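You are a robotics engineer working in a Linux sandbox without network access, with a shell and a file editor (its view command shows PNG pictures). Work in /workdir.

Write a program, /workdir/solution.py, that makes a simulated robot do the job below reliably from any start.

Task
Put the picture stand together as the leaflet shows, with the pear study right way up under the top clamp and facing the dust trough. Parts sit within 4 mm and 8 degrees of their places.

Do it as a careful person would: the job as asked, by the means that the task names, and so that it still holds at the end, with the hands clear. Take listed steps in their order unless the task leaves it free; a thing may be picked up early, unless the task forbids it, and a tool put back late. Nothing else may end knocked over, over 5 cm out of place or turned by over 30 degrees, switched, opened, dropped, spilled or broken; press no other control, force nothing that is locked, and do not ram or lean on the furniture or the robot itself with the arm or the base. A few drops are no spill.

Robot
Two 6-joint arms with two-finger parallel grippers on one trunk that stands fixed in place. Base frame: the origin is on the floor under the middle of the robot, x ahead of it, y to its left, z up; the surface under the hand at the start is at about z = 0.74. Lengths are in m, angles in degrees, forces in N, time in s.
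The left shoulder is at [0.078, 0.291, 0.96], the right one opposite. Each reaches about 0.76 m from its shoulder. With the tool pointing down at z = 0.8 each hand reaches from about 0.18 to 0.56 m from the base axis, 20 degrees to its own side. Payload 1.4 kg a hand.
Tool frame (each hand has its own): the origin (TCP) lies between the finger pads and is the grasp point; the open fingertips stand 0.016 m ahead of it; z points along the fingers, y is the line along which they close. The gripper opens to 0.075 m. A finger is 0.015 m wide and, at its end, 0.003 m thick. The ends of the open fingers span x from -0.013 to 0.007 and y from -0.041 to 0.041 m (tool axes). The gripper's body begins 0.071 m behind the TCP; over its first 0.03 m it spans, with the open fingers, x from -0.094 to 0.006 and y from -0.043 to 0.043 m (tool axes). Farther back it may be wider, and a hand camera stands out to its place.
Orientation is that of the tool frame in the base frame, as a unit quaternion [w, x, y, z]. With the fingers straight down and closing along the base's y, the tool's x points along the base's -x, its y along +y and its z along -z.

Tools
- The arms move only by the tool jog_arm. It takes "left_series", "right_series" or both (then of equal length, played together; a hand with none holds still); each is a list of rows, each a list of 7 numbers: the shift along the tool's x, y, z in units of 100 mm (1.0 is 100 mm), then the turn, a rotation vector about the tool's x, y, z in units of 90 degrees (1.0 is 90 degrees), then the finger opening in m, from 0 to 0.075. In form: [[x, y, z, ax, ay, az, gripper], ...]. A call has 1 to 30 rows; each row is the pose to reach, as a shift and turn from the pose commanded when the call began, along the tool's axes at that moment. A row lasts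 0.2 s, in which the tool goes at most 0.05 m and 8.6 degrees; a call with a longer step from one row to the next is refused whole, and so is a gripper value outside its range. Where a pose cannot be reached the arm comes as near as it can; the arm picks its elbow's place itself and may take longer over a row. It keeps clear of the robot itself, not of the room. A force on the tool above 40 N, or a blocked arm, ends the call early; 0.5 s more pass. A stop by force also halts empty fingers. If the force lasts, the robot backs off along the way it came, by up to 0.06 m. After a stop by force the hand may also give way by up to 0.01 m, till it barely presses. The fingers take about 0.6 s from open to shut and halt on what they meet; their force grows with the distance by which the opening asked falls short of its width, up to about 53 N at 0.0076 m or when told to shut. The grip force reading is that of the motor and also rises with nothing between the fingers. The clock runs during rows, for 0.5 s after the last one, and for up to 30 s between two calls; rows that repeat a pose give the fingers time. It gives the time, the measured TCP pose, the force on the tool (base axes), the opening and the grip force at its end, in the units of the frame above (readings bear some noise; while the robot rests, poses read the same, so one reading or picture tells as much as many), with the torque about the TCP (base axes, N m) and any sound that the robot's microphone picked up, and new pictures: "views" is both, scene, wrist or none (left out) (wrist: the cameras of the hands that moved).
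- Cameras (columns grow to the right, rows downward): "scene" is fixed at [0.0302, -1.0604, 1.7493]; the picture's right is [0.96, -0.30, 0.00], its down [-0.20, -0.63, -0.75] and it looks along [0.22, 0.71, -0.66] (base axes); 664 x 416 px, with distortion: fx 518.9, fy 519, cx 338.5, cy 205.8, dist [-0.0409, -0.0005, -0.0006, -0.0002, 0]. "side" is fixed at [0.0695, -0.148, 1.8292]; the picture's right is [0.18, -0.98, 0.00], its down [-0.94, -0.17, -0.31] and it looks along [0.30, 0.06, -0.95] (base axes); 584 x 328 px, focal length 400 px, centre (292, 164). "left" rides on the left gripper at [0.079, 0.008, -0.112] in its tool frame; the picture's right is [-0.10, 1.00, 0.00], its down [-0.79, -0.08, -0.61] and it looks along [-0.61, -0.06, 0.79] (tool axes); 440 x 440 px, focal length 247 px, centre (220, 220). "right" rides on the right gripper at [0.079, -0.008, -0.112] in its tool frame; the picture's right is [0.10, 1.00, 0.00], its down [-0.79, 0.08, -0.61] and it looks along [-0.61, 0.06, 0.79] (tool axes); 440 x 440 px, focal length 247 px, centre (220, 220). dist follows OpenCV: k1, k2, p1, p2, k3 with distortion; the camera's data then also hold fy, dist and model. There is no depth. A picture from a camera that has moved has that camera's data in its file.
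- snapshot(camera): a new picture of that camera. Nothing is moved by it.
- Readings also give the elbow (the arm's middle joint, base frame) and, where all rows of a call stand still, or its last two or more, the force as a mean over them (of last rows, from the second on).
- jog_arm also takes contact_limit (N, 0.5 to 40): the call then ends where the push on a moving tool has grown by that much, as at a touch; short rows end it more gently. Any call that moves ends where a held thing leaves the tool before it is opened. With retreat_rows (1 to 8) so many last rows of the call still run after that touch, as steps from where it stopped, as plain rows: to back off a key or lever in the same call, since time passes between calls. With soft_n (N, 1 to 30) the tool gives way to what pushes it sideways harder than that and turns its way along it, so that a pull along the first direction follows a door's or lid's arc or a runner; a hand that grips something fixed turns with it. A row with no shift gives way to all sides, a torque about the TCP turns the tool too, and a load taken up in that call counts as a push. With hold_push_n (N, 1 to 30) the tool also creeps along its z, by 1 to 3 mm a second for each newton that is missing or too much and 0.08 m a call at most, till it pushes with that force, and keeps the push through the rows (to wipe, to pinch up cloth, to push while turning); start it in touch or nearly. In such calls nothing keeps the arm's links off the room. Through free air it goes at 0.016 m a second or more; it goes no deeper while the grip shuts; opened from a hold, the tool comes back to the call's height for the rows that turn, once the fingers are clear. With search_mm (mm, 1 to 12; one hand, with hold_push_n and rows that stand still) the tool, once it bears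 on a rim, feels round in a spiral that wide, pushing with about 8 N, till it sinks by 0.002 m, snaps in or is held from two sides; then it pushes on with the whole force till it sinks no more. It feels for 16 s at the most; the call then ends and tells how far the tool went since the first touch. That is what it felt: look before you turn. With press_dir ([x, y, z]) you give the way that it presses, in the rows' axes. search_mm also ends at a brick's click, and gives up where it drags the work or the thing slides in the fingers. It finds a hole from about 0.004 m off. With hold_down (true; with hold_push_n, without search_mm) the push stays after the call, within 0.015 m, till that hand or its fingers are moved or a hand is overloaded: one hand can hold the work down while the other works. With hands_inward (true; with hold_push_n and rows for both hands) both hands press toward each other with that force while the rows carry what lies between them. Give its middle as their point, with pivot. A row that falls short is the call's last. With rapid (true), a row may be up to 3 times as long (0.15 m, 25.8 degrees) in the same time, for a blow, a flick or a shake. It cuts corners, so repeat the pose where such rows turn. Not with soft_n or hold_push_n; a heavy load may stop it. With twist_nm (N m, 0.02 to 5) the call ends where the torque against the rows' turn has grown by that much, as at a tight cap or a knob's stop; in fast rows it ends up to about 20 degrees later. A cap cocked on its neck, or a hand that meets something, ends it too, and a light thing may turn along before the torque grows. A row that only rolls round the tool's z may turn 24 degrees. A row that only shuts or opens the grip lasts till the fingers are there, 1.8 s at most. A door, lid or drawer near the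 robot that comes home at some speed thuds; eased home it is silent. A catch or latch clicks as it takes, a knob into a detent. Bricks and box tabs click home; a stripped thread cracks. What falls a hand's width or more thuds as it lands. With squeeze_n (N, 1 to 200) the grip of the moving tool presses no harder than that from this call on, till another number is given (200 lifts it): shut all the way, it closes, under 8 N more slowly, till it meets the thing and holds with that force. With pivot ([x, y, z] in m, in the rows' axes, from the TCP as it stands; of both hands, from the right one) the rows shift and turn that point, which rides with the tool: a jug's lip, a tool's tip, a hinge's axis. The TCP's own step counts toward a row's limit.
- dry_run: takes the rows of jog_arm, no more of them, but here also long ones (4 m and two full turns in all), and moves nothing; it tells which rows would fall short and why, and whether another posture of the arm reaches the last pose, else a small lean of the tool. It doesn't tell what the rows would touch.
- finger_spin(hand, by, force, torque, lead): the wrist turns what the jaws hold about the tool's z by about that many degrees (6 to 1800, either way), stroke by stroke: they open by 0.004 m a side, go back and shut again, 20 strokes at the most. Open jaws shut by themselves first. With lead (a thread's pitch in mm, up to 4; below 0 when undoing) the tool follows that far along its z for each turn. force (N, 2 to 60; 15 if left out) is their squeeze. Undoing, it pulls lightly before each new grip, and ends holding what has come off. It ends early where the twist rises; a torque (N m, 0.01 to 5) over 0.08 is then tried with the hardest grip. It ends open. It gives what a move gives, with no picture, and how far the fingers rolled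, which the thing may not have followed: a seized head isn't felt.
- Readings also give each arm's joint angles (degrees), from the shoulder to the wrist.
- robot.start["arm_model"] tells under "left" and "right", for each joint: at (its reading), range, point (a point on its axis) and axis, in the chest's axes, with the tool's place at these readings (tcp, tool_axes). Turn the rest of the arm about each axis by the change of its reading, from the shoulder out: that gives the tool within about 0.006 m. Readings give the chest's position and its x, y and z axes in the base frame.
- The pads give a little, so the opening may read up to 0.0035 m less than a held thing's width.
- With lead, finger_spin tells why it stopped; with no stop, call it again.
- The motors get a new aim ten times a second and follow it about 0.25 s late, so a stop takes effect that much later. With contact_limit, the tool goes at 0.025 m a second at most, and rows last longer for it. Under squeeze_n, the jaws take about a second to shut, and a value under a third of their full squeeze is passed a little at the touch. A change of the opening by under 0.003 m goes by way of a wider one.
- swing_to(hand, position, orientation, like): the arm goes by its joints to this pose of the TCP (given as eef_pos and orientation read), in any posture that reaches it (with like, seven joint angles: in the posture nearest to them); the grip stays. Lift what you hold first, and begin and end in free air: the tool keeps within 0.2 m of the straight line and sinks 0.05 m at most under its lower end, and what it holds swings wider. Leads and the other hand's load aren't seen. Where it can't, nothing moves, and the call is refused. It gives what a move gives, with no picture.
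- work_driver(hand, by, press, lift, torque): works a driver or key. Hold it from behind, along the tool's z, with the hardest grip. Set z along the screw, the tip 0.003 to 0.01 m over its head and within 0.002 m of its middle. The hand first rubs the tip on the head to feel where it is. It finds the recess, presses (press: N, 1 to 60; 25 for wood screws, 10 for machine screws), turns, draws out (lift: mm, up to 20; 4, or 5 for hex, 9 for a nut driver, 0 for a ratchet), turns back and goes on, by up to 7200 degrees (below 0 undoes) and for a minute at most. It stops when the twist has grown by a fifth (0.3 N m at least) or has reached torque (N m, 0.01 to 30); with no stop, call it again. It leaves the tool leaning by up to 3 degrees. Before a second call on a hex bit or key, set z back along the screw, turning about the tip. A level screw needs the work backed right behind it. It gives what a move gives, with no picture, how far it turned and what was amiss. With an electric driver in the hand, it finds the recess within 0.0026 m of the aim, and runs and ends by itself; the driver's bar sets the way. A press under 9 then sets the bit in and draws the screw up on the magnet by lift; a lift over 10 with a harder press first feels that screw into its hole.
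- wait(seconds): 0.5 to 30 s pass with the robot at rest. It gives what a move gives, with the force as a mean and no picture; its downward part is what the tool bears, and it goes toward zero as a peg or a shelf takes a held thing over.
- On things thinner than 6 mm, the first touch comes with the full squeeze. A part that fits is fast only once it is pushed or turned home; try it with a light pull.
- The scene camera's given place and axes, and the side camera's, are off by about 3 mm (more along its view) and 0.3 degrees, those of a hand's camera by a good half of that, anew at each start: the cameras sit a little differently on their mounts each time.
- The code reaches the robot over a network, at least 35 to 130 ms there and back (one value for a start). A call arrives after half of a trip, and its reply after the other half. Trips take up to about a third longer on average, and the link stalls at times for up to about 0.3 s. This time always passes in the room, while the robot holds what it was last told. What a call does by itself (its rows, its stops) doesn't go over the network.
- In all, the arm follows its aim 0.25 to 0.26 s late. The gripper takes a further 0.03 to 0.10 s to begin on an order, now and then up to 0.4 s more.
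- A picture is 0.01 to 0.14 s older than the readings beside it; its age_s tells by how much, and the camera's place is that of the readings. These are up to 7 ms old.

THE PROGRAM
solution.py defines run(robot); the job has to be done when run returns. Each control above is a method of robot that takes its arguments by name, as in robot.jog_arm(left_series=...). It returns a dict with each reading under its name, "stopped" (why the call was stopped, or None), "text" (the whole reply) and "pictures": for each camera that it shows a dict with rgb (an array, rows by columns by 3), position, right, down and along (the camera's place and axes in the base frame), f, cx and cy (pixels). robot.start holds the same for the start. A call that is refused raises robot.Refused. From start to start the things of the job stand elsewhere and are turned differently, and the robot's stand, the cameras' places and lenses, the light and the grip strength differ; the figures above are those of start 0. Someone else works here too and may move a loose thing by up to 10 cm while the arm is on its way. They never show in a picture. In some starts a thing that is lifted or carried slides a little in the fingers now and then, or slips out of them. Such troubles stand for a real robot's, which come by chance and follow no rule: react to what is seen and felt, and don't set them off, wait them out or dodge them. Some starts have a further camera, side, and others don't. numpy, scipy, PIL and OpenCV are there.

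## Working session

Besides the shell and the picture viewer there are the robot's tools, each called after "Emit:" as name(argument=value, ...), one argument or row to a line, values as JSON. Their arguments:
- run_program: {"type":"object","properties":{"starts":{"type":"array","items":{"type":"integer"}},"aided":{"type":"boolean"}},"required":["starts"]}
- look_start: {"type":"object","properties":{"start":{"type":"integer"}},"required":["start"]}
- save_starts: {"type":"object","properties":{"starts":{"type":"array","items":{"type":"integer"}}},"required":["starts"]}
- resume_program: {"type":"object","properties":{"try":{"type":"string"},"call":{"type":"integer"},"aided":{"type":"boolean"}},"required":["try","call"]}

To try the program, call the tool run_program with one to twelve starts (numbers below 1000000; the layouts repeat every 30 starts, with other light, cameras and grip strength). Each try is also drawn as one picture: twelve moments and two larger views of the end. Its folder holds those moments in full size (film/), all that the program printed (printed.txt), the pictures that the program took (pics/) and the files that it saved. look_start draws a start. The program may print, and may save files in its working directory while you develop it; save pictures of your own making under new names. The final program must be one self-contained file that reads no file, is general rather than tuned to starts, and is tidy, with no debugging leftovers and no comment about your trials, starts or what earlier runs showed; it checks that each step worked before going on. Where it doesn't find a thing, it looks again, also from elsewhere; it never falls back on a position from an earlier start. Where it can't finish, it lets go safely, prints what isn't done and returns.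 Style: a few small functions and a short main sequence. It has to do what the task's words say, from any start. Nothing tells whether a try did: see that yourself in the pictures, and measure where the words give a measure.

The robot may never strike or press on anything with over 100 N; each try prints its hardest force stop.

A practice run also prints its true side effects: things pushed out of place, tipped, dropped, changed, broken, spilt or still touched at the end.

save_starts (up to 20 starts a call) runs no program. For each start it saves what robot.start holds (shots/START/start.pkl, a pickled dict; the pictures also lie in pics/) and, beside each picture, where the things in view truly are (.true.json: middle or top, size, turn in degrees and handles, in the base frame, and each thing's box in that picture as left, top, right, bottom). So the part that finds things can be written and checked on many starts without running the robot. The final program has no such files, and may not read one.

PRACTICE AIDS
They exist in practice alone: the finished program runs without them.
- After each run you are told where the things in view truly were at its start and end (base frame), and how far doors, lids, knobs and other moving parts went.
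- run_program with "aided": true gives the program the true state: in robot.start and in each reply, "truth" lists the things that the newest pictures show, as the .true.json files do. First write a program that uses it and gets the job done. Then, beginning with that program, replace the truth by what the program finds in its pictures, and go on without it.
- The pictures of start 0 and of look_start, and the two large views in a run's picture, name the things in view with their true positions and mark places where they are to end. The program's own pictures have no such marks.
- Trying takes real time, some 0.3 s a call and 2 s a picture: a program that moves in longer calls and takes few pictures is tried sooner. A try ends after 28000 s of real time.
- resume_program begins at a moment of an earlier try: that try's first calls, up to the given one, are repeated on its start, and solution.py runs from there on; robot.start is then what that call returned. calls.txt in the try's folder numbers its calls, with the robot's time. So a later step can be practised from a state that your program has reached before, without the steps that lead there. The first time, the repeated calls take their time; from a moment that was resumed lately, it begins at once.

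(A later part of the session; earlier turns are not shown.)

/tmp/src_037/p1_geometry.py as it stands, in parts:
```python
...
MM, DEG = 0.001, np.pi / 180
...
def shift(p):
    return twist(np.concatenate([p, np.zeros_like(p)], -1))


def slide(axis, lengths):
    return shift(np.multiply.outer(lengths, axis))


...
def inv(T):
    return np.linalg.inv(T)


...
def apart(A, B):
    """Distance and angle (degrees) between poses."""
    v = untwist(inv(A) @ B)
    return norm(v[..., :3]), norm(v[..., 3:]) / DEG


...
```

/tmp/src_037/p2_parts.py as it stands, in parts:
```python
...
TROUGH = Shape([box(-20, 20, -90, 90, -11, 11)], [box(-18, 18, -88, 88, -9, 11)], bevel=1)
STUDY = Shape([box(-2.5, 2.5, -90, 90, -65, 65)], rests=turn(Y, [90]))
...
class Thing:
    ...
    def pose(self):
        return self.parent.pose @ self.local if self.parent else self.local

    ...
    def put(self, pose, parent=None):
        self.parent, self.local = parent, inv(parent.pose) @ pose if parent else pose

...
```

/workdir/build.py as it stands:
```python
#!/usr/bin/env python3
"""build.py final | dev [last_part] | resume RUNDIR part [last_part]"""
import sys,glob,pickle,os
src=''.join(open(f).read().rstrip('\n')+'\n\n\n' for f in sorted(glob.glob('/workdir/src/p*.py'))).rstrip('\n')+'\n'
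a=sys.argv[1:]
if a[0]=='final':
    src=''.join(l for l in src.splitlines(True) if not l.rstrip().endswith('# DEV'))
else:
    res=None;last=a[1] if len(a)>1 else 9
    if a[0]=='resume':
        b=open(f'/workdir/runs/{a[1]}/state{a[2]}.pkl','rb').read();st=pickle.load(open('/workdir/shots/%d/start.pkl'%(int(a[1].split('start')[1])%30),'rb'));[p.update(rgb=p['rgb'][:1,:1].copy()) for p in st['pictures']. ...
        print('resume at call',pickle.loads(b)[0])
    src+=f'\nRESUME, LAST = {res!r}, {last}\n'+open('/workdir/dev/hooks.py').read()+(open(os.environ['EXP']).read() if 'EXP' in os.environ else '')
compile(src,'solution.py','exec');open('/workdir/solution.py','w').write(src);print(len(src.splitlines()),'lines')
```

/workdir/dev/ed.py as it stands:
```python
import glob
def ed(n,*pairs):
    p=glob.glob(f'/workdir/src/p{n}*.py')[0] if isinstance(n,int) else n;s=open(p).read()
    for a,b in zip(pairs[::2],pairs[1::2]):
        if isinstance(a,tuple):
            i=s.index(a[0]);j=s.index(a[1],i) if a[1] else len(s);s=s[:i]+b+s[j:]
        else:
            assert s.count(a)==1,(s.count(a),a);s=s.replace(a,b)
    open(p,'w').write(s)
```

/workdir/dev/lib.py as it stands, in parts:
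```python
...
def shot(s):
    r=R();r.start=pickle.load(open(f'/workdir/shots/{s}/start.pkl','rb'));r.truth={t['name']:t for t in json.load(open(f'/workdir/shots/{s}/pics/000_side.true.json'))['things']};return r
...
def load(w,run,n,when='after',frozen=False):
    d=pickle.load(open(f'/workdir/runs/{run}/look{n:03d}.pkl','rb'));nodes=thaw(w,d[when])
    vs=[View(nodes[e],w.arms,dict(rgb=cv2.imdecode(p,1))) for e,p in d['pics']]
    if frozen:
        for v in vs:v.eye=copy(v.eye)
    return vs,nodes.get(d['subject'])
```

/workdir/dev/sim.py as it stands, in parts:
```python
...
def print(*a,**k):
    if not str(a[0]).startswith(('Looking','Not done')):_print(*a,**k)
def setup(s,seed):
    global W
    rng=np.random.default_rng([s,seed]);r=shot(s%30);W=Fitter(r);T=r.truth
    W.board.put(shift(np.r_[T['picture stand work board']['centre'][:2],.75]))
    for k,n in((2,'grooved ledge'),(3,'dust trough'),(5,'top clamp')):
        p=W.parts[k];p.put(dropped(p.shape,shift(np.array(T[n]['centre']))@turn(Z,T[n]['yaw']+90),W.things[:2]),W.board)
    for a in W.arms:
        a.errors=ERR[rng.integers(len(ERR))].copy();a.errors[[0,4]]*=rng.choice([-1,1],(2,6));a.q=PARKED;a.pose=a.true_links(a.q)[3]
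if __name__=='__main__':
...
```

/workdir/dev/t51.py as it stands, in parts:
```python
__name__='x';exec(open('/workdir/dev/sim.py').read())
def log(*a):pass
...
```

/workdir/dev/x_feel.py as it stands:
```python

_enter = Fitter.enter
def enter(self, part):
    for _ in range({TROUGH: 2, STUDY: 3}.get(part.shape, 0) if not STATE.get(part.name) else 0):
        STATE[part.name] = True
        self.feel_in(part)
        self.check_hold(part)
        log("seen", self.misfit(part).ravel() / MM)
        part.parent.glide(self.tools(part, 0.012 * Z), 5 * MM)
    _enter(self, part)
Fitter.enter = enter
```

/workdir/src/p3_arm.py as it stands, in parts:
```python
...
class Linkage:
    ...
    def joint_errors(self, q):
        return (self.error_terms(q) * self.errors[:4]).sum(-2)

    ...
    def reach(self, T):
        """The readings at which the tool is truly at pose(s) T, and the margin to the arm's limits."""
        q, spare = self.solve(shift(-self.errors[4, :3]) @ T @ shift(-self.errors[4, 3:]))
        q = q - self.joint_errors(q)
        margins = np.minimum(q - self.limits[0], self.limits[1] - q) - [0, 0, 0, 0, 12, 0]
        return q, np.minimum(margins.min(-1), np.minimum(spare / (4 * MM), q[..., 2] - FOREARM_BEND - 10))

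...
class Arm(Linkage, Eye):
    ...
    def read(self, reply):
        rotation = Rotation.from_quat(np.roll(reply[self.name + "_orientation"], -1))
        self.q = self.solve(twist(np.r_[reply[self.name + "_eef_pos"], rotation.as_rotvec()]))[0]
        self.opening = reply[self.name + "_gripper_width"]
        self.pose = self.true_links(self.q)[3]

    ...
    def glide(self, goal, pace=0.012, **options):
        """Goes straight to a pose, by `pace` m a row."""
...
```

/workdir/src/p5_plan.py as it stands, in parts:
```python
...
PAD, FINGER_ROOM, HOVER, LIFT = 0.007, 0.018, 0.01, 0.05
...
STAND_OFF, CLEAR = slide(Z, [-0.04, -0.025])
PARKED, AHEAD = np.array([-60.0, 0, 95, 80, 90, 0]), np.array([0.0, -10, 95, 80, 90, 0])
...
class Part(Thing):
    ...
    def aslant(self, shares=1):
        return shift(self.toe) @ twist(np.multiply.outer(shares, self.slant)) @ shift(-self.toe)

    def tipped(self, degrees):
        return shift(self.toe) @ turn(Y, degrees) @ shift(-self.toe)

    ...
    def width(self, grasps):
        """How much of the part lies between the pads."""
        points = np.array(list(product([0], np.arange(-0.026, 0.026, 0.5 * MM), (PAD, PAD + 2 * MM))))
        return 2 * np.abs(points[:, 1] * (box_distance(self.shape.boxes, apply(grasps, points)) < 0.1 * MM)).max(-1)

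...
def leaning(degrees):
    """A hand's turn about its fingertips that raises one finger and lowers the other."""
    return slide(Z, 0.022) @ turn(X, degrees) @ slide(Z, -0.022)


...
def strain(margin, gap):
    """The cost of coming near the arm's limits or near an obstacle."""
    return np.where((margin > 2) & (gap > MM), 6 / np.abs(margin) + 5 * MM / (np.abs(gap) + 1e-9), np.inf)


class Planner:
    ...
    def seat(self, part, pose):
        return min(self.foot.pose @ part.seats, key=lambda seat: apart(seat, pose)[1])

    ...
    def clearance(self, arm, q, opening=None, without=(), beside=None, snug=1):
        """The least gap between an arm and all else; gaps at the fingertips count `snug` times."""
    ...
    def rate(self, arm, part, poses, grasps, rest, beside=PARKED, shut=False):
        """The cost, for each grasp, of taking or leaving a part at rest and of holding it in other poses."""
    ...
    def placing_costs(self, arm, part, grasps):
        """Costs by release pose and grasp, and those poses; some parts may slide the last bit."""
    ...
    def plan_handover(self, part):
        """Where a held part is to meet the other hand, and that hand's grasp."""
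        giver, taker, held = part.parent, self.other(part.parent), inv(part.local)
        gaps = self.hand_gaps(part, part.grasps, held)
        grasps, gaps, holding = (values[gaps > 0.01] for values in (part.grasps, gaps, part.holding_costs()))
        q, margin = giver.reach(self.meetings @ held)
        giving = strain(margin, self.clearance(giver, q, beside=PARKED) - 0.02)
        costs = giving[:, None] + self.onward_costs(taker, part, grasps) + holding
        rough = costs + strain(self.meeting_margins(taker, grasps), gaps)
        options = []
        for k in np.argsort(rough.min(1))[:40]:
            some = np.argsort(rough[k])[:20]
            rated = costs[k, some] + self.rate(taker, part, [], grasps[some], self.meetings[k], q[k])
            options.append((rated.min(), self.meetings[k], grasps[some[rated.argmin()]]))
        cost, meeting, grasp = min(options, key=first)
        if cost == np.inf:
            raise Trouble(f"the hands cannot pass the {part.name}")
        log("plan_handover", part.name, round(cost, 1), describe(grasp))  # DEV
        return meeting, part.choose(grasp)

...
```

```bash
cd /workdir && cat > dev/t76.py <<'E'
import sys,os
sys.argv=sys.argv[:1];__name__='x'
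exec(open('/workdir/dev/sim.py').read())
setup(1,1)
for p in W.parts[:4]:p.put(W.seat(p,p.pose),W.foot)
CUR=p=W.parts[4];print(W.board.pose[:3,3]*1000,[a.errors[[0,4]]*[[1],[1000]] for a in W.arms])
for a in W.arms:
    c=W.placing_costs(a,p,p.grasps)[0].min(0)+p.penalties
    print(a.name,(c<12).sum())
    for k in np.argsort(c)[:5]:
        g=p.grasps[k];print(round(c[k],1),(g@slide(Z,PAD))[:3,3]*1000,g[:3,2].round(2),g[:3,0].round(2))
E
./py dev/t76.py
```

```text
[ 463. -150.  750.] [array([[ -1.14,   0.07,  -0.04,   0.65,   1.83,   3.33],
       [ -4.52, -11.51,   1.23,  -0.88,   1.93,   2.04]]), array([[  0.54,   0.25,  -0.1 ,  -3.39,   3.09,  -1.51],
       [-11.09,   4.3 ,   1.54,  -1.02,   0.25,   0.09]])]
left 0
21.0 [  0. -25.  63.] [ 0.   -0.87 -0.5 ] [-0.    0.5  -0.87]
inf [  0.  75. -63.] [-0.    0.5   0.87] [-0.    0.87 -0.5 ]
inf [  0.  75. -63.] [-0.    0.26  0.97] [ 0.   -0.97  0.26]
inf [  0.  75. -63.] [-0.    0.26  0.97] [-0.    0.97 -0.26]
inf [ 0. 75. 63.] [ 0.   -0.87  0.5 ] [ 0.   -0.5  -0.87]
right 0
19.2 [ 0. 25. 63.] [-0.    0.71 -0.71] [ 0.   -0.71 -0.71]
19.4 [ 0.  0. 63.] [-0.    0.71 -0.71] [ 0.   -0.71 -0.71]
20.0 [ 0. 25. 63.] [-0.    0.87 -0.5 ] [ 0.   -0.5  -0.87]
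inf [  0.  75. -63.] [-0.    0.5   0.87] [-0.    0.87 -0.5 ]
inf [  0.  75. -63.] [-0.    0.26  0.97] [ 0.   -0.97  0.26]
```

```bash
cd /workdir && cat >> dev/t76.py <<'E'
a=W.arms[1];seat=W.foot.pose@p.seats[0]
heights = np.linspace(0, p.depth + 3 * HOVER, 5)
poses = slide(Z, heights) @ seat @ p.aslant(heights > p.depth)
for g in p.grasps:
    pad=((g@slide(Z,PAD))[:3,3]*1000).round()
    if pad[2] in(51,43) and pad[1] in(0,20) and g[2,2]<-.6:
        q,m=a.reach(np.array([seat@g@STAND_OFF,seat@g]+[P@g for P in poses]))
        if m.min()>-5:print(pad,g[:3,2].round(2),m.round(0),(a and W.clearance(a,q,p.width(g)+FINGER_ROOM*(np.arange(7)<2),[p],PARKED,snug=3)*1000).round(0),q[-1].round())
E
./py dev/t76.py | tail -n +16 | cut -c1-220
```

```text
[ 0.  0. 43.] [-0.    0.26 -0.97] [ 2. 12. 12. 10.  7.  5.  2.] [  6. -16. -16. -11.  -5.   5.  14.] [  9.  40.  54.  86.  75. 101.]
[ 0.  0. 51.] [-0.    0.26 -0.97] [ 0. 10. 10.  8.  5.  3.  0.] [ 12. -12. -12.  -6.   3.  12.  22.] [  9.  40.  52.  88.  75. 101.]
[ 0.  0. 51.] [-0.    0.5  -0.87] [ 7. 15. 15. 14. 13. 10.  8.] [-10. -23. -23. -10. -10. -10.  -3.] [ 4. 38. 62. 80. 60. 96.]
[ 0.  0. 51.] [-0.    0.5  -0.87] [ 1. 10. 10.  9.  7.  4.  1.] [30. 22. 22. 27. 33. 37. 40.] [ 13.  42.  46.  87.  61. -73.]
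[ 0. 20. 43.] [-0.    0.26 -0.97] [ 2. 12. 12. 10.  7.  5.  3.] [  6. -21. -21.  -4.  -2.   6.  14.] [ 11.  41.  53.  85.  75. 104.]
[ 0. 20. 51.] [-0.    0.26 -0.97] [ 0. 10. 10.  8.  6.  3.  0.] [ 14. -13. -13.  -2.   5.  13.  22.] [ 11.  41.  50.  88.  75. 104.]
[ 0. 20. 51.] [-0.    0.5  -0.87] [2. 9. 9. 8. 7. 5. 2.] [42.  6.  6. 14. 22. 30. 39.] [ 16.  43.  44.  86.  61. -70.]
```

```bash
cd /workdir && cat > dev/t77.py <<'E'
import sys,os
sys.argv=sys.argv[:1];__name__='x'
exec(open('/workdir/dev/sim.py').read())
E=[]
for run in sorted(glob.glob('/workdir/runs/0[23][024579]_*')):
    f=sorted(glob.glob(run+'/state*.pkl'),key=lambda f:int(f.split('state')[1][:-4]))
    if len(f)>10:
        st=pickle.load(open(f[-1],'rb'))[1];E+=[st[n][0]['errors'] for n in('left','right')]
setup(1,1);a=W.arms[1];q=np.array([13,42,46,87,61,-73.]);J=[]
print('case',a.joint_errors(q))
for e in E:a.errors=e;J.append(np.r_[a.joint_errors(q),e[4,:3]*1000])
print(len(J));print(np.percentile(J,[0,5,50,95,100],axis=0).round(1))
pickle.dump(E,open('/workdir/dev/errs.pkl','wb'))
print(sorted({tuple(np.round(shot(s).truth['picture stand work board']['centre'][:2],3).tolist()) for s in range(30)}))
E
./py dev/t77.py
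```

```text
case [ 0.54  0.29  0.01 -3.03  3.01 -1.47]
116
[[ -1.1  -0.7  -0.3  -4.6  -2.7  -5.3 -35.2 -12.4  -7.6]
 [ -0.8  -0.4  -0.2  -4.2  -1.6  -3.6 -17.5  -9.6  -4.6]
 [  0.   -0.    0.3   0.    0.6  -0.4   0.9   0.7  -0.4]
 [  0.7   0.4   0.9   4.1   2.8   3.5  21.1  11.8   3. ]
 [  1.4   0.6   1.2   7.3   4.4   4.5  28.9  16.    4.2]]
[(0.413, -0.25), (0.413, -0.2), (0.413, -0.15), (0.413, -0.1), (0.413, -0.05), (0.463, -0.25), (0.463, -0.2), (0.463, -0.15), (0.463, -0.1)]
```

```bash
cd /workdir && cat > dev/t78.py <<'E'
import sys,os
ks=list(map(int,sys.argv[1]));sys.argv=sys.argv[:1];__name__='x'
exec(open('/workdir/dev/sim.py').read())
E=pickle.load(open('/workdir/dev/errs.pkl','rb'));setup(1,1)
B=[(0.413, -0.25), (0.413, -0.05), (0.463, -0.25), (0.463, -0.2), (0.463, -0.15), (0.463, -0.1)]
q=np.array([13,42,46,87,61,-73.]);a=W.arms[1]
def key(e):
    a.errors=e;return a.joint_errors(q)[3]+e[4,0]*150
E.sort(key=key);E=E[:8]+E[10:40:10]+E[-3:]
for k,p in enumerate(W.parts):
    if k in ks:
        for b in B:
            W.board.put(shift(np.r_[b,.75]));o=[]
            for e in E:
                for a in W.arms:a.errors=e
                o.append(min((W.placing_costs(a,p,p.grasps)[0].min(0)+p.penalties).min() for a in W.arms))
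            print(p.name[-6:],b,' '.join('%.0f'%v for v in o),flush=True)
    p.put(W.seat(p,p.pose),W.foot)
E
(./py dev/t78.py 45 > /tmp/a & ./py dev/t78.py 32 > /tmp/b; wait; cat /tmp/a /tmp/b)
```

```text
 study (0.413, -0.25) inf 5 4 4 4 4 4 4 4 3 3 3 3 3
 study (0.413, -0.05) 4 3 3 3 3 3 3 3 3 3 3 3 3 3
 study (0.463, -0.25) inf inf inf inf inf inf inf inf inf inf inf 3 3 3
 study (0.463, -0.2) inf inf inf inf inf inf inf inf inf 5 6 3 3 3
 study (0.463, -0.15) 21 20 19 19 19 19 20 19 19 4 5 3 3 3
 study (0.463, -0.1) 20 20 19 19 19 19 19 19 19 5 19 3 3 3
 clamp (0.413, -0.25) 3 3 3 3 3 3 3 3 3 3 3 2 2 2
 clamp (0.413, -0.05) 2 2 2 2 2 2 2 2 2 2 2 2 2 2
 clamp (0.463, -0.25) 4 4 3 3 3 3 3 3 3 3 3 3 3 3
 clamp (0.463, -0.2) 4 4 4 4 4 4 4 4 4 4 3 2 2 2
 clamp (0.463, -0.15) 4 4 4 4 3 3 4 3 3 3 4 2 2 2
 clamp (0.463, -0.1) 4 4 4 4 4 4 4 4 3 3 3 2 2 2
ledge (0.413, -0.25) 4 4 4 4 4 4 4 4 4 4 4 4 4 4
ledge (0.413, -0.05) 4 4 4 4 4 4 4 4 4 4 4 3 3 4
ledge (0.463, -0.25) 6 6 5 5 5 5 5 5 5 5 5 4 4 4
ledge (0.463, -0.2) 5 5 4 4 5 5 5 4 4 4 4 4 4 4
ledge (0.463, -0.15) 5 4 4 4 4 4 5 4 4 4 4 4 4 4
ledge (0.463, -0.1) 5 5 4 4 4 4 4 4 4 4 4 4 4 4
trough (0.413, -0.25) 2 2 2 2 2 2 2 2 2 2 2 2 2 2
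trough (0.413, -0.05) 2 2 2 2 2 2 3 2 2 3 2 2 3 3
trough (0.463, -0.25) 2 2 2 2 2 2 2 2 2 2 2 2 2 2
trough (0.463, -0.2) 2 2 2 2 2 2 2 2 2 2 2 2 2 2
trough (0.463, -0.15) 2 2 2 2 2 2 2 2 2 2 2 2 2 2
trough (0.463, -0.1) 2 2 2 2 2 2 2 2 2 2 2 2 2 2
```

```bash
cd /workdir && head -20 dev/lib.py | cut -c1-200; sed -i 's|spare / (4 \* MM)|spare / (1 * MM)|' src/p3_arm.py && ./build.py dev && echo "print(a.limits)" >> dev/t78.py && ./py dev/t78.py 4; sed -i 's|spare / (1 \* MM)|spare / (4 * MM)|' src/p3_arm.py; sed -i '$d' dev/t78.py; grep -h -A25 "= pear study" runs/03[57]*/log.txt | grep -E "placing cost" | awk '{printf "%s ",$NF}'
```

```text
import sys,pickle,json,glob,time,os;sys.path.insert(0,'/workdir/dev')
from show import sheet
for f in sorted(glob.glob('/workdir/src/p*.py')):exec(compile(open(f).read(),f,'exec'))
np.set_printoptions(precision=2,suppress=True,linewidth=200)
class R: pass
def shot(s):
    r=R();r.start=pickle.load(open(f'/workdir/shots/{s}/start.pkl','rb'));r.truth={t['name']:t for t in json.load(open(f'/workdir/shots/{s}/pics/000_side.true.json'))['things']};return r
def log(*a):print(*a)
def overlay(view,things,scale=2,shown=None):
    im=cv2.resize(view.rgb.clip(0,255).astype(np.uint8),None,fx=scale,fy=scale,interpolation=cv2.INTER_CUBIC)
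    for t in shown or things:
        P,_=view.outline(t,things)
        for u in view.eye.pixels(apply(inv(view.eye.camera),P)):
            cv2.circle(im,(((u+.5)*scale-.5)*16).round().astype(int).tolist(),12,(255,0,0) if t.held else (0,255,0),-1,cv2.LINE_AA,4)
    return im
def describe(g):
    return 'pad%s z%s x%s'%(((g@slide(Z,PAD))[:3,3]*1000).round().astype(int).tolist(),g[:3,2].round(2).tolist(),g[:3,0].round(2).tolist())
from copy import deepcopy
def thaw(w, state):
    nodes = {n.name: n for n in w.arms + [w.scene, w.board, w.foot] + w.parts}
1793 lines
 study (0.413, -0.25) inf 5 4 4 4 4 4 4 4 3 3 3 3 3
 study (0.413, -0.05) 4 3 3 3 3 3 3 3 3 3 3 3 3 3
 study (0.463, -0.25) inf inf inf inf inf inf inf inf inf inf inf 3 3 3
 study (0.463, -0.2) inf inf inf inf inf inf inf inf inf 5 6 3 3 3
 study (0.463, -0.15) 21 20 19 19 19 19 19 19 19 4 5 3 3 3
 study (0.463, -0.1) 20 19 19 19 19 19 19 19 19 5 19 3 3 3
[[-148.  -88.    2.  -88.    2. -118.]
 [ 173.  118.  175.   88.  178.  118.]]
3.3011 3.4908 2.9452 inf inf 4.865 3.5758 3.0385 3.5773 4.1304 3.3016 3.1062 3.1406 3.4138 2.9711 4.1191 inf inf 3.6383 3.636 3.5386 3.668 3.1273 2.9575 3.8843 3.1009 inf 3.1926 3.4513 2.9372 2.2843 3.1434 4.2227 3.0675 2.9812 2.9971 2.9928 
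```

```bash
cd /workdir && cat > dev/t79.py <<'E'
import sys,os
sys.argv=sys.argv[:1];__name__='x'
exec(open('/workdir/dev/sim.py').read())
from collections import Counter
print(Counter(tuple(np.round(shot(s).truth['picture stand work board']['centre'][:2],3).tolist()) for s in range(30)))
print([s for s in range(30) if shot(s).truth['picture stand work board']['centre'][0]>.45])
E=pickle.load(open('/workdir/dev/errs.pkl','rb'));setup(1,1)
q=np.array([13,42,46,87,61,-73.]);a=W.arms[1]
def key(e):
    a.errors=e;return a.joint_errors(q)[3]+e[4,0]*150
E.sort(key=key)
for p in W.parts[:4]:p.put(W.seat(p,p.pose),W.foot)
p=W.parts[4];W.board.put(shift(np.r_[.463,-.25,.75]));seat=W.foot.pose@p.seats[0]
for n in (0,4):
  print('E',n,key(E[n]))
  for a in W.arms:
    a.errors=E[n];G=p.grasps
    poses=[seat@G@STAND_OFF,seat@G,slide(Z,.008)@seat@G,slide(Z,.018)@seat@p.aslant()@G,slide(Z,.038)@seat@p.tipped(-6)@G]
    qq,m=a.reach(np.array(poses));c=W.clearance(a,qq,p.width(G)+FINGER_ROOM*(np.arange(5)<2)[:,None],[p],PARKED,snug=3)*1000
    sc=np.minimum(m[1:].min(0),c[1:].min(0))
    for k in np.argsort(-sc)[:4]:print(a.name[0],((G[k]@slide(Z,PAD))[1:3,3]*1000).round(),G[k][1:3,2].round(2),m[:,k].round(0),c[:,k].round(0),qq[1,k].round())
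E
./py dev/t79.py | cut -c1-200
```

```text
Counter({(0.413, -0.15): 5, (0.413, -0.1): 5, (0.463, -0.15): 4, (0.463, -0.2): 4, (0.413, -0.2): 4, (0.463, -0.1): 3, (0.413, -0.25): 2, (0.413, -0.05): 2, (0.463, -0.25): 1})
[1, 2, 3, 6, 7, 13, 15, 17, 20, 23, 25, 27]
E 0 -9.88141763016435
l [ 88. -50.] [-0.97 -0.26] [15. 10. 10. 11. 12.] [19. -8. 10. 13. 12.] [ 35.  69.  58.  -7.  37. -19.]
l [88.  0.] [-1.  0.] [15. 14. 14. 15. 16.] [22. -8. 17. 20. 21.] [ 33.  68.  67. -40.  32.   2.]
l [88. 50.] [-1.  0.] [15. 14. 14. 15. 17.] [36. -8. 17. 23. 20.] [ 33.  62.  67. -34.  32.   2.]
l [88. 50.] [-0.97 -0.26] [12.  7.  7. 10. 10.] [24. -8. 10. 17. 21.] [ 35.  60.  53.   7.  37. -19.]
r [45. 51.] [ 0.26 -0.97] [-12.   1.  -1.  -2.   6.] [19. -1.  4. 22. 28.] [ 0. 48. 50. 87. 75. 92.]
r [45. 43.] [ 0.26 -0.97] [-9.  3.  1. -0.  8.] [13. -4. -1. 16. 23.] [ 0. 48. 52. 85. 75. 92.]
r [20. 43.] [ 0.26 -0.97] [-17.  -1.  -3.  -5.   5.] [39.  9. 17. 14. 35.] [  8.  49.  45.  89.  75. -81.]
r [20. 51.] [ 0.5  -0.87] [-18.  -2.  -4.  -5.   4.] [42.  6. 10. 21. 39.] [  2.  48.  46.  90.  60. -87.]
E 4 -6.885654844444829
l [88. 50.] [-0.87  0.5 ] [-13.  -4.  -4.  -7.  -6.] [-16.  -8.  13.  19.  18.] [ 35.  86.  54. -92.  46.  33.]
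l [88. 50.] [-0.97  0.26] [ 6. 15. 15. 10. 16.] [23. -8. 17. 22. 21.] [ 34.  70.  71. -73.  38.  17.]
l [88. 50.] [-0.97 -0.26] [16. 12. 11. 14. 14.] [29. -8. 10. 17. 21.] [ 36.  55.  63.   2.  39. -25.]
l [88. 50.] [-1.  0.] [17. 18. 18. 19. 21.] [45. -8. 17. 23. 23.] [ 34.  58.  75. -39.  35.  -5.]
r [20. 51.] [ 0.5  -0.87] [-8.  4.  2.  1.  8.] [42.  6. 10. 21. 39.] [  3.  41.  57.  84.  62. -92.]
r [20. 43.] [ 0.26 -0.97] [-7.  4.  2.  1.  8.] [39.  9. 17. 14. 35.] [  9.  42.  56.  84.  77. -86.]
r [ 0. 43.] [ 0.26 -0.97] [-7.  4.  2.  0.  8.] [46. 15. 21. 29. 49.] [  6.  42.  57.  84.  77. -89.]
r [50. 63.] [ 0.5  -0.87] [-9.  3.  1. -0.  7.] [37.  2.  9. 14. 38.] [  7.  42.  54.  85.  62. -88.]
```

```bash
cd /workdir && cat > /tmp/e.py <<'E'
import sys;sys.path.insert(0,'/workdir/dev')
from ed import ed
ed(5,'''    def lifted(self, lean):
''','''    def hovering(self, seat):
        return slide(Z, self.depth + 3 * HOVER) @ seat @ self.tipped(-6)

    def lifted(self, lean):
''',
"(-2.5, -1), (0, -9)","(-2.5, -2), (0, -9)",
'''# ---------------------------------------------------------------- planning
''','''def retreats(arm, tools):
    """Where a hand that has let go at these poses backs away to; it leans if its joints need that."""
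    poses = tools[:, None] @ STAND_OFF @ leaning([0, -5, 5, -10, 10, -15, 15])
    return poses[np.arange(len(tools)), np.minimum(arm.reach(poses)[1], 3).argmax(1)]


# ---------------------------------------------------------------- planning
''',
('    def rate(self','        if (fit :='),'''    def rate(self, arm, part, poses, grasps, beside=PARKED, shut=False, leaving=False):
        """The cost, for each grasp, of taking or leaving a part in the first of some poses and of holding it in all."""
        tools = np.array([pose @ grasps for pose in poses])
        q, margin = arm.reach(np.array([retreats(arm, tools[0]) if leaving else tools[0] @ STAND_OFF, tools[0], *tools]))
        margin, gap = np.minimum(margin[0] + 2, margin[1:].min(0)), np.zeros(len(grasps))
''',
('            heights = np.linspace(short','            releases.append'),'''            poses = [*slide(Z, np.linspace(short, part.depth - 4 * MM, 4)) @ seat,
                     slide(Z, part.depth + HOVER) @ seat @ part.aslant(), part.hovering(seat)]
            costs.append(self.rate(arm, part, poses, grasps, leaving=True) + 50 * short)
''',
"part.grasps @ leaning(lean), part.pose)","part.grasps @ leaning(lean))",
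"self.rate(arm, part, [pull @ start], tools, start, shut=True)","self.rate(arm, part, [start, pull @ start], tools, shut=True)",
"self.rate(taker, part, [], grasps[some], self.meetings[k], q[k])","self.rate(taker, part, [self.meetings[k]], grasps[some], q[k])")
ed(7,('        arm.glide(arm.pose @ STAND_OFF)\n        retreats','    def approach'),'''        arm.glide(retreats(arm, arm.pose[None])[0])
        onward = arm.pose @ np.array([np.eye(4), *CLEAR @ leaning([-16, -8, 0, 8, 16])])
        q, margin = arm.reach(onward)
        costs = strain(margin, self.clearance(arm, q)) + apart(arm.pose, onward)[1] / 8
        arm.glide(onward[costs.argmin()], 0.008)

''',
"slide(Z, part.depth + 3 * HOVER) @ self.seat(part, release) @ part.aslant() @ inv(part.local))","part.hovering(self.seat(part, release)) @ inv(part.local))")
E
python3 /tmp/e.py && ./build.py dev && (./py dev/t78.py 45 > /tmp/a & ./py dev/t78.py 012 > /tmp/b; wait; cat /tmp/a /tmp/b | grep -E "study|0.463, -0.25|0.413, -0.05")
```

```text
1803 lines
 study (0.413, -0.25) 3 3 3 3 3 3 3 3 3 3 3 3 3 3
 study (0.413, -0.05) 3 3 3 3 3 3 3 3 3 3 3 3 3 3
 study (0.463, -0.25) inf inf 5 5 5 5 5 5 4 3 3 3 3 3
 study (0.463, -0.2) inf 5 4 4 4 4 4 4 3 3 3 3 3 3
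 study (0.463, -0.15) 6 4 3 3 3 3 3 3 3 4 3 3 3 3
 study (0.463, -0.1) 19 4 4 4 4 4 4 3 3 3 4 3 3 3
 clamp (0.413, -0.05) 2 2 2 2 2 2 2 2 2 2 2 2 2 2
 clamp (0.463, -0.25) 4 4 3 3 3 3 3 3 3 3 3 3 3 3
pright (0.413, -0.05) 1 1 1 1 1 1 1 1 1 1 1 1 1 1
pright (0.463, -0.25) 1 1 1 1 1 1 1 1 1 1 1 1 1 1
pright (0.413, -0.05) 1 1 1 1 1 1 1 1 1 1 1 1 1 1
pright (0.463, -0.25) 1 1 1 1 1 1 1 1 1 1 1 1 1 1
ledge (0.413, -0.05) 4 4 4 4 4 4 4 4 4 4 4 3 3 4
ledge (0.463, -0.25) 6 6 5 5 5 5 5 5 5 5 5 4 4 4
```

```bash
cd /workdir && cat > /tmp/e.py <<'E'
import sys;sys.path.insert(0,'/workdir/dev')
from ed import ed
ed('/workdir/dev/sim.py',("ERR=[]","out=[]"),'''ERR=pickle.load(open('/workdir/dev/errs.pkl','rb'))
ERR.sort(key=lambda e:e[0,3]+e[4,0]*150)
ERR=eval('ERR'+os.environ.get('EXT',''))
''',";a.errors[[0,4]]*=rng.choice([-1,1],(2,6))","")
E
python3 /tmp/e.py; export P=4 EXT='[1:14]'; (./py dev/sim.py 2 1 2 3 6 7 13 15 17 20 23 25 27 > /tmp/a & ./py dev/sim.py 3 1 2 3 6 7 13 15 17 20 23 25 27 > /tmp/b; wait; paste <(cut -c1-60 /tmp/a) <(cut -c1-60 /tmp/b))
```

```text
1 8s | P18.3r H8.9 H4.9 C3.4	1 6s | P18.8r4 H10.0 H5.9 C3.9
2 8s | P17.9r H9.0 H5.0 C3.3	2 6s | P17.8r H9.1 H5.2 C3.5
3 6s | P18.9r4 H10.2 H6.2 C4.3	3 6s | P18.7r4 H9.7 H5.8 C3.9
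6 7s | P18.1r H9.3 H5.3 C3.3	6 7s | P18.0r H9.6 H5.1 C3.3
7 6s | P18.3r H9.2 H4.9 C3.4	7 8s | P18.1r H9.3 H5.2 C3.3
13 6s | P17.9r H9.1 H5.3 C3.3	13 6s | P17.8r H9.5 H6.5 C3.9
15 7s | P18.1r H10.2 H6.3 C4.2	15 6s | P17.9r H9.5 H6.0 C3.8
17 6s | P18.4r4 H9.8 H5.2 C3.4	17 5s | P18.6r4 H9.6 H5.4 C3.6
20 6s | P17.9r H9.0 H4.8 C3.3	20 7s | P18.1r H9.4 H5.4 C3.7
23 6s | P18.7r H10.7 H6.4 C5.0	23 7s | P17.9r H8.9 H4.9 C3.3
25 6s | P18.5r4 H9.3 H5.1 C3.3	25 7s | P18.6r4 H9.4 H5.4 C3.4
27 7s | P18.5r4 H9.4 H5.7 C3.6	27 7s | P18.5r4 H9.5 H5.6 C3.6
```

```bash
cd /workdir && P=0235 EXT='[-6:]+ERR[:6]' timeout 570 dev/simall 5 > /tmp/c; wc -l /tmp/c; grep -E "FAIL|!!|H.*H.*H|DRAG|lee|R0" /tmp/c | cut -c1-170
```

```text
30 /tmp/c
3 28s | P3.0r C2.2 | P8.5r H5.5 C3.8 | P3.5r C2.8 | P8.6l H5.1 lee-12 lee-7 C3.4
23 24s | P2.6r C1.6 | P16.4l H9.5 H6.2 C4.1 | P2.9r C2.3 | P11.6r6 H5.4 C3.4
```

```bash
cd /workdir && cat > /tmp/e.py <<'E'
import sys;sys.path.insert(0,'/workdir/dev')
from ed import ed
ed(5,('        q, margin = giver.reach(self.meetings @ held)','        costs = giving'),'''        (q, margin), away = giver.reach(self.meetings @ held), giver.reach(retreats(giver, self.meetings @ held))[0]
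        giving = strain(margin, np.minimum(self.clearance(giver, q, beside=PARKED) - 0.02, self.clearance(giver, away, beside=PARKED)))
''')
ed('/workdir/dev/x_feel.py',"{TROUGH: 2, STUDY: 3}","{TROUGH: 1, STUDY: 2}")
E
python3 /tmp/e.py; P=25 EXT='[-6:]+ERR[:6]' ./py dev/sim.py 5 3 23 20; EXP=dev/x_feel.py ./build.py dev
```

```text
3 17s | P8.4r H5.4 C3.7 | P8.4l H4.8 C3.4
23 18s | P16.4l H9.6 C25.9 H6.0 C4.1 | P11.5r6 H5.0 C3.4
20 20s | P16.5l H11.0 H7.5 C5.9 | P4.5r C3.3
1814 lines
```

Emit:
run_program(
  starts=[110,111,113,115,117,118,119,61],
  aided=true,
)

```text
start 110: the program ran to its end; ended at 3998 s after 2256 calls; force stops 0; side effects: none; picture: runs/038_start110/film.png
truly, at the start (base frame, m): square upright middle [0.568, 0.11, 0.864], turned -90.0 degrees; square upright middle [0.568, 0.02, 0.864], turned -90.0 degrees; grooved ledge middle [0.382, 0.171, 0.765], turned 83.0 degrees; small pear study middle [0.543, -0.465, 0.819], turned -90.0 degrees; top clamp middle [0.463, 0.06, 0.768], turned -90.0 degrees; dust trough middle [0.352, -0.378, 0.761], turned -87.0 degrees; stand foot middle [0.483, -0.2, 0.779], turned -90.0 degrees; picture stand work board middle [0.463, -0.2, 0.76], turned -90.0 degrees
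truly, at the end (base frame, m): square upright middle [0.512, -0.115, 0.882], turned -90.0 degrees; square upright middle [0.513, -0.285, 0.882], turned -90.0 degrees; grooved ledge middle [0.503, -0.199, 0.818], turned -90.0 degrees; small pear study middle [0.49, -0.199, 0.883], turned -90.0 degrees; top clamp middle [0.733, 0.163, 0.752], turned -75.0 degrees; dust trough middle [0.445, -0.201, 0.776], turned 90.0 degrees; picture stand work board middle [0.463, -0.2, 0.76], turned -90.0 degrees; stand foot middle [0.483, -0.2, 0.779], turned -90.0 degrees
Looking again: stopped in row 13 (left hand): the held thing left the tool; the commanded pose is now the measured one.
Looking again: the top clamp is not to be seen.
Looking again: the top clamp is not to be seen.
Looking again: the top clamp is not to be seen.
Looking again: the top clamp is not to be seen.
CRASH    assert STATE["troubles"] < 5, "too many troubles"
           ^^^^^^^^^^^^^^^^^^^^^
AssertionError: too many troubles

start 111: the program ran to its end; ended at 931 s after 671 calls; force stops 0; side effects: none; picture: runs/038_start111/film.png
truly, at the start (base frame, m): square upright middle [0.518, 0.06, 0.864], turned -90.0 degrees; square upright middle [0.518, -0.03, 0.864], turned -90.0 degrees; grooved ledge middle [0.245, -0.101, 0.756], turned 90.0 degrees; small pear study middle [0.493, -0.515, 0.819], turned -90.0 degrees; top clamp middle [0.413, 0.01, 0.768], turned -90.0 degrees; dust trough middle [0.293, -0.576, 0.761], turned -114.0 degrees; picture stand work board middle [0.413, -0.25, 0.76], turned -90.0 degrees; stand foot middle [0.433, -0.25, 0.779], turned -90.0 degrees
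truly, at the end (base frame, m): square upright middle [0.463, -0.164, 0.882], turned -90.0 degrees; square upright middle [0.463, -0.334, 0.882], turned -90.0 degrees; grooved ledge middle [0.454, -0.249, 0.818], turned -90.0 degrees; small pear study middle [0.441, -0.249, 0.883], turned -90.0 degrees; top clamp middle [0.454, -0.249, 0.949], turned -90.0 degrees; dust trough middle [0.394, -0.249, 0.776], turned 90.0 degrees; picture stand work board middle [0.413, -0.25, 0.76], turned -90.0 degrees; stand foot middle [0.433, -0.249, 0.779], turned -90.0 degrees

start 113: the program ran to its end; ended at 963 s after 726 calls; force stops 0; side effects: none; picture: runs/038_start113/film.png
truly, at the start (base frame, m): square upright middle [0.568, 0.11, 0.864], turned -90.0 degrees; square upright middle [0.568, 0.02, 0.864], turned -90.0 degrees; grooved ledge middle [0.358, 0.15, 0.767], turned 112.0 degrees; small pear study middle [0.543, -0.465, 0.819], turned -90.0 degrees; top clamp middle [0.526, 0.186, 0.762], turned -94.0 degrees; dust trough middle [0.361, -0.362, 0.761], turned -1.0 degrees; stand foot middle [0.483, -0.2, 0.779], turned -90.0 degrees; picture stand work board middle [0.463, -0.2, 0.76], turned -90.0 degrees
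truly, at the end (base frame, m): square upright middle [0.513, -0.115, 0.882], turned -90.0 degrees; square upright middle [0.514, -0.284, 0.882], turned -90.0 degrees; grooved ledge middle [0.504, -0.2, 0.818], turned -90.0 degrees; small pear study middle [0.491, -0.199, 0.883], turned -90.0 degrees; top clamp middle [0.505, -0.2, 0.949], turned -90.0 degrees; dust trough middle [0.444, -0.199, 0.776], turned 90.0 degrees

start 115: the program ran to its end; ended at 903 s after 730 calls; force stops 0; side effects: none; picture: runs/038_start115/film.png
truly, at the start (base frame, m): square upright middle [0.568, 0.16, 0.864], turned -90.0 degrees; square upright middle [0.568, 0.07, 0.864], turned -90.0 degrees; grooved ledge middle [0.319, 0.128, 0.763], turned 94.0 degrees; small pear study middle [0.543, -0.415, 0.819], turned -90.0 degrees; top clamp middle [0.442, 0.123, 0.768], turned -90.0 degrees; dust trough middle [0.368, -0.466, 0.761], turned -136.0 degrees; stand foot middle [0.483, -0.15, 0.779], turned -90.0 degrees; picture stand work board middle [0.463, -0.15, 0.76], turned -90.0 degrees
truly, at the end (base frame, m): square upright middle [0.514, -0.064, 0.882], turned -90.0 degrees; square upright middle [0.513, -0.234, 0.882], turned -90.0 degrees; grooved ledge middle [0.504, -0.15, 0.818], turned -90.0 degrees; small pear study middle [0.491, -0.149, 0.883], turned -90.0 degrees; top clamp middle [0.505, -0.147, 0.949], turned -90.0 degrees; dust trough middle [0.446, -0.15, 0.776], turned -90.0 degrees

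start 117: the program ran to its end; ended at 857 s after 667 calls; force stops 0; side effects: none; picture: runs/038_start117/film.png
truly, at the start (base frame, m): square upright middle [0.568, 0.21, 0.864], turned -90.0 degrees; square upright middle [0.568, 0.12, 0.864], turned -90.0 degrees; grooved ledge middle [0.353, 0.198, 0.766], turned -85.0 degrees; small pear study middle [0.543, -0.365, 0.819], turned -90.0 degrees; top clamp middle [0.463, 0.16, 0.768], turned -90.0 degrees; dust trough middle [0.323, -0.399, 0.761], turned 113.0 degrees; stand foot middle [0.483, -0.1, 0.779], turned -90.0 degrees; picture stand work board middle [0.463, -0.1, 0.76], turned -90.0 degrees
truly, at the end (base frame, m): square upright middle [0.512, -0.014, 0.882], turned -90.0 degrees; square upright middle [0.513, -0.184, 0.882], turned -90.0 degrees; grooved ledge middle [0.503, -0.099, 0.818], turned -90.0 degrees; small pear study middle [0.49, -0.098, 0.883], turned -89.0 degrees; top clamp middle [0.503, -0.098, 0.949], turned -89.0 degrees; dust trough middle [0.444, -0.099, 0.776], turned -90.0 degrees

start 118: the program ran to its end; ended at 853 s after 639 calls; force stops 0; side effects: none; picture: runs/038_start118/film.png
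truly, at the start (base frame, m): square upright middle [0.518, 0.26, 0.864], turned -90.0 degrees; square upright middle [0.518, 0.17, 0.864], turned -90.0 degrees; grooved ledge middle [0.307, 0.224, 0.768], turned -100.0 degrees; small pear study middle [0.493, -0.315, 0.819], turned -90.0 degrees; top clamp middle [0.448, 0.291, 0.767], turned 93.0 degrees; dust trough middle [0.316, -0.326, 0.761], turned 124.0 degrees; picture stand work board middle [0.413, -0.05, 0.76], turned -90.0 degrees; stand foot middle [0.433, -0.05, 0.779], turned -90.0 degrees; leaflet middle [0.728, -0.02, 0.873], turned -104.0 degrees
truly, at the end (base frame, m): square upright middle [0.463, 0.036, 0.882], turned -90.0 degrees; square upright middle [0.464, -0.134, 0.882], turned -90.0 degrees; grooved ledge middle [0.454, -0.049, 0.818], turned -90.0 degrees; small pear study middle [0.441, -0.05, 0.883], turned -90.0 degrees; top clamp middle [0.454, -0.05, 0.949], turned -90.0 degrees; dust trough middle [0.395, -0.049, 0.776], turned -90.0 degrees

start 119: the program ran to its end; ended at 927 s after 706 calls; force stops 0; side effects: none; picture: runs/038_start119/film.png
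truly, at the start (base frame, m): square upright middle [0.518, 0.16, 0.864], turned -90.0 degrees; square upright middle [0.518, 0.07, 0.864], turned -90.0 degrees; grooved ledge middle [0.313, 0.11, 0.768], turned -90.0 degrees; small pear study middle [0.493, -0.415, 0.819], turned -90.0 degrees; top clamp middle [0.413, 0.11, 0.768], turned -90.0 degrees; dust trough middle [0.354, -0.498, 0.761], turned -13.0 degrees; picture stand work board middle [0.413, -0.15, 0.76], turned -90.0 degrees; stand foot middle [0.433, -0.15, 0.779], turned -90.0 degrees
truly, at the end (base frame, m): square upright middle [0.463, -0.063, 0.882], turned -90.0 degrees; square upright middle [0.463, -0.233, 0.882], turned -90.0 degrees; grooved ledge middle [0.453, -0.149, 0.818], turned -90.0 degrees; small pear study middle [0.44, -0.149, 0.883], turned -90.0 degrees; top clamp middle [0.453, -0.147, 0.949], turned -90.0 degrees; dust trough middle [0.395, -0.151, 0.776], turned 90.0 degrees

start 61: the program ran to its end; ended at 919 s after 682 calls; force stops 0; side effects: none; picture: runs/038_start61/film.png
truly, at the start (base frame, m): square upright middle [0.568, 0.16, 0.864], turned -90.0 degrees; square upright middle [0.568, 0.07, 0.864], turned -90.0 degrees; grooved ledge middle [0.298, 0.011, 0.757], turned 93.0 degrees; small pear study middle [0.543, -0.415, 0.819], turned -90.0 degrees; top clamp middle [0.473, 0.222, 0.764], turned 178.0 degrees; dust trough middle [0.336, -0.344, 0.761], turned 103.0 degrees; stand foot middle [0.483, -0.15, 0.779], turned -90.0 degrees; picture stand work board middle [0.463, -0.15, 0.76], turned -90.0 degrees
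truly, at the end (base frame, m): square upright middle [0.512, -0.064, 0.882], turned -90.0 degrees; square upright middle [0.513, -0.234, 0.882], turned -90.0 degrees; grooved ledge middle [0.503, -0.149, 0.818], turned -90.0 degrees; small pear study middle [0.49, -0.148, 0.883], turned -90.0 degrees; top clamp middle [0.503, -0.147, 0.949], turned -90.0 degrees; dust trough middle [0.444, -0.151, 0.776], turned -90.0 degrees
```

```bash
cd /workdir; grep -n "STOPPED" -B22 runs/038_start110/log.txt | grep -vE "orient|match|look " | cut -c1-170 | tail -16; grep -h "end rss" runs/038*/log.txt | cut -c1-70; ls runs/038_start110/film | head -20
```

```text
372-[620 822s] seated 1 0.89 [-0.1  0.3 -0.6  0.4  0.3  0.1] foot [20.7  0.5 -0.8 -0.3 -0.3 -0.1]
373-[620 822s] ========= top clamp state 620 real 1292
374-[620 822s] approach 6.7 left pad[0, 95, 12] z[0.0, -0.87, -0.5] x[-0.0, 0.5, -0.87] lean 0
379-[639 856s] presence top clamp 0.66
380-[643 859s] grasp error [-0.2  0.8 -1.6 -0.0  0.4  0.3]
381-[645 861s] closed 0.0494 [-0.6  0.7 -1.0 -0.2  0.0  0.2]
386-[652 865s] in hand [ 0.3  1.0  2.0  0.4 -0.0  0.2] 0.0494
387-[652 865s] facing 11
388-[652 865s] presence top clamp 0.65
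389-[652 865s] ========= top clamp state 652 real 1346
390-[652 865s] placing cost 4.2167
391:[658 879s] STOPPED stopped in row 13 (left hand): the held thing left the tool; the commanded pose is now the measured one
[2256 3998s] end rss 524 cpu 1044.8805 real 5331.7838
[671 931s] end rss 411 cpu 96.3669 real 1384.005
[726 963s] end rss 613 cpu 108.3188 real 1511.9422
[730 903s] end rss 482 cpu 104.6677 real 1371.7858
[667 857s] end rss 419 cpu 99.2033 real 1319.6349
[639 853s] end rss 446 cpu 99.5887 real 1304.4827
[706 927s] end rss 500 cpu 101.0138 real 1401.9187
[682 919s] end rss 531 cpu 102.7116 real 1385.462
00_0s.png
01_202s.png
02_767s.png
03_1127s.png
04_1769s.png
05_2296s.png
06_2703s.png
07_3081s.png
08_3475s.png
09_3664s.png
10_3875s.png
11_3998s.png
```

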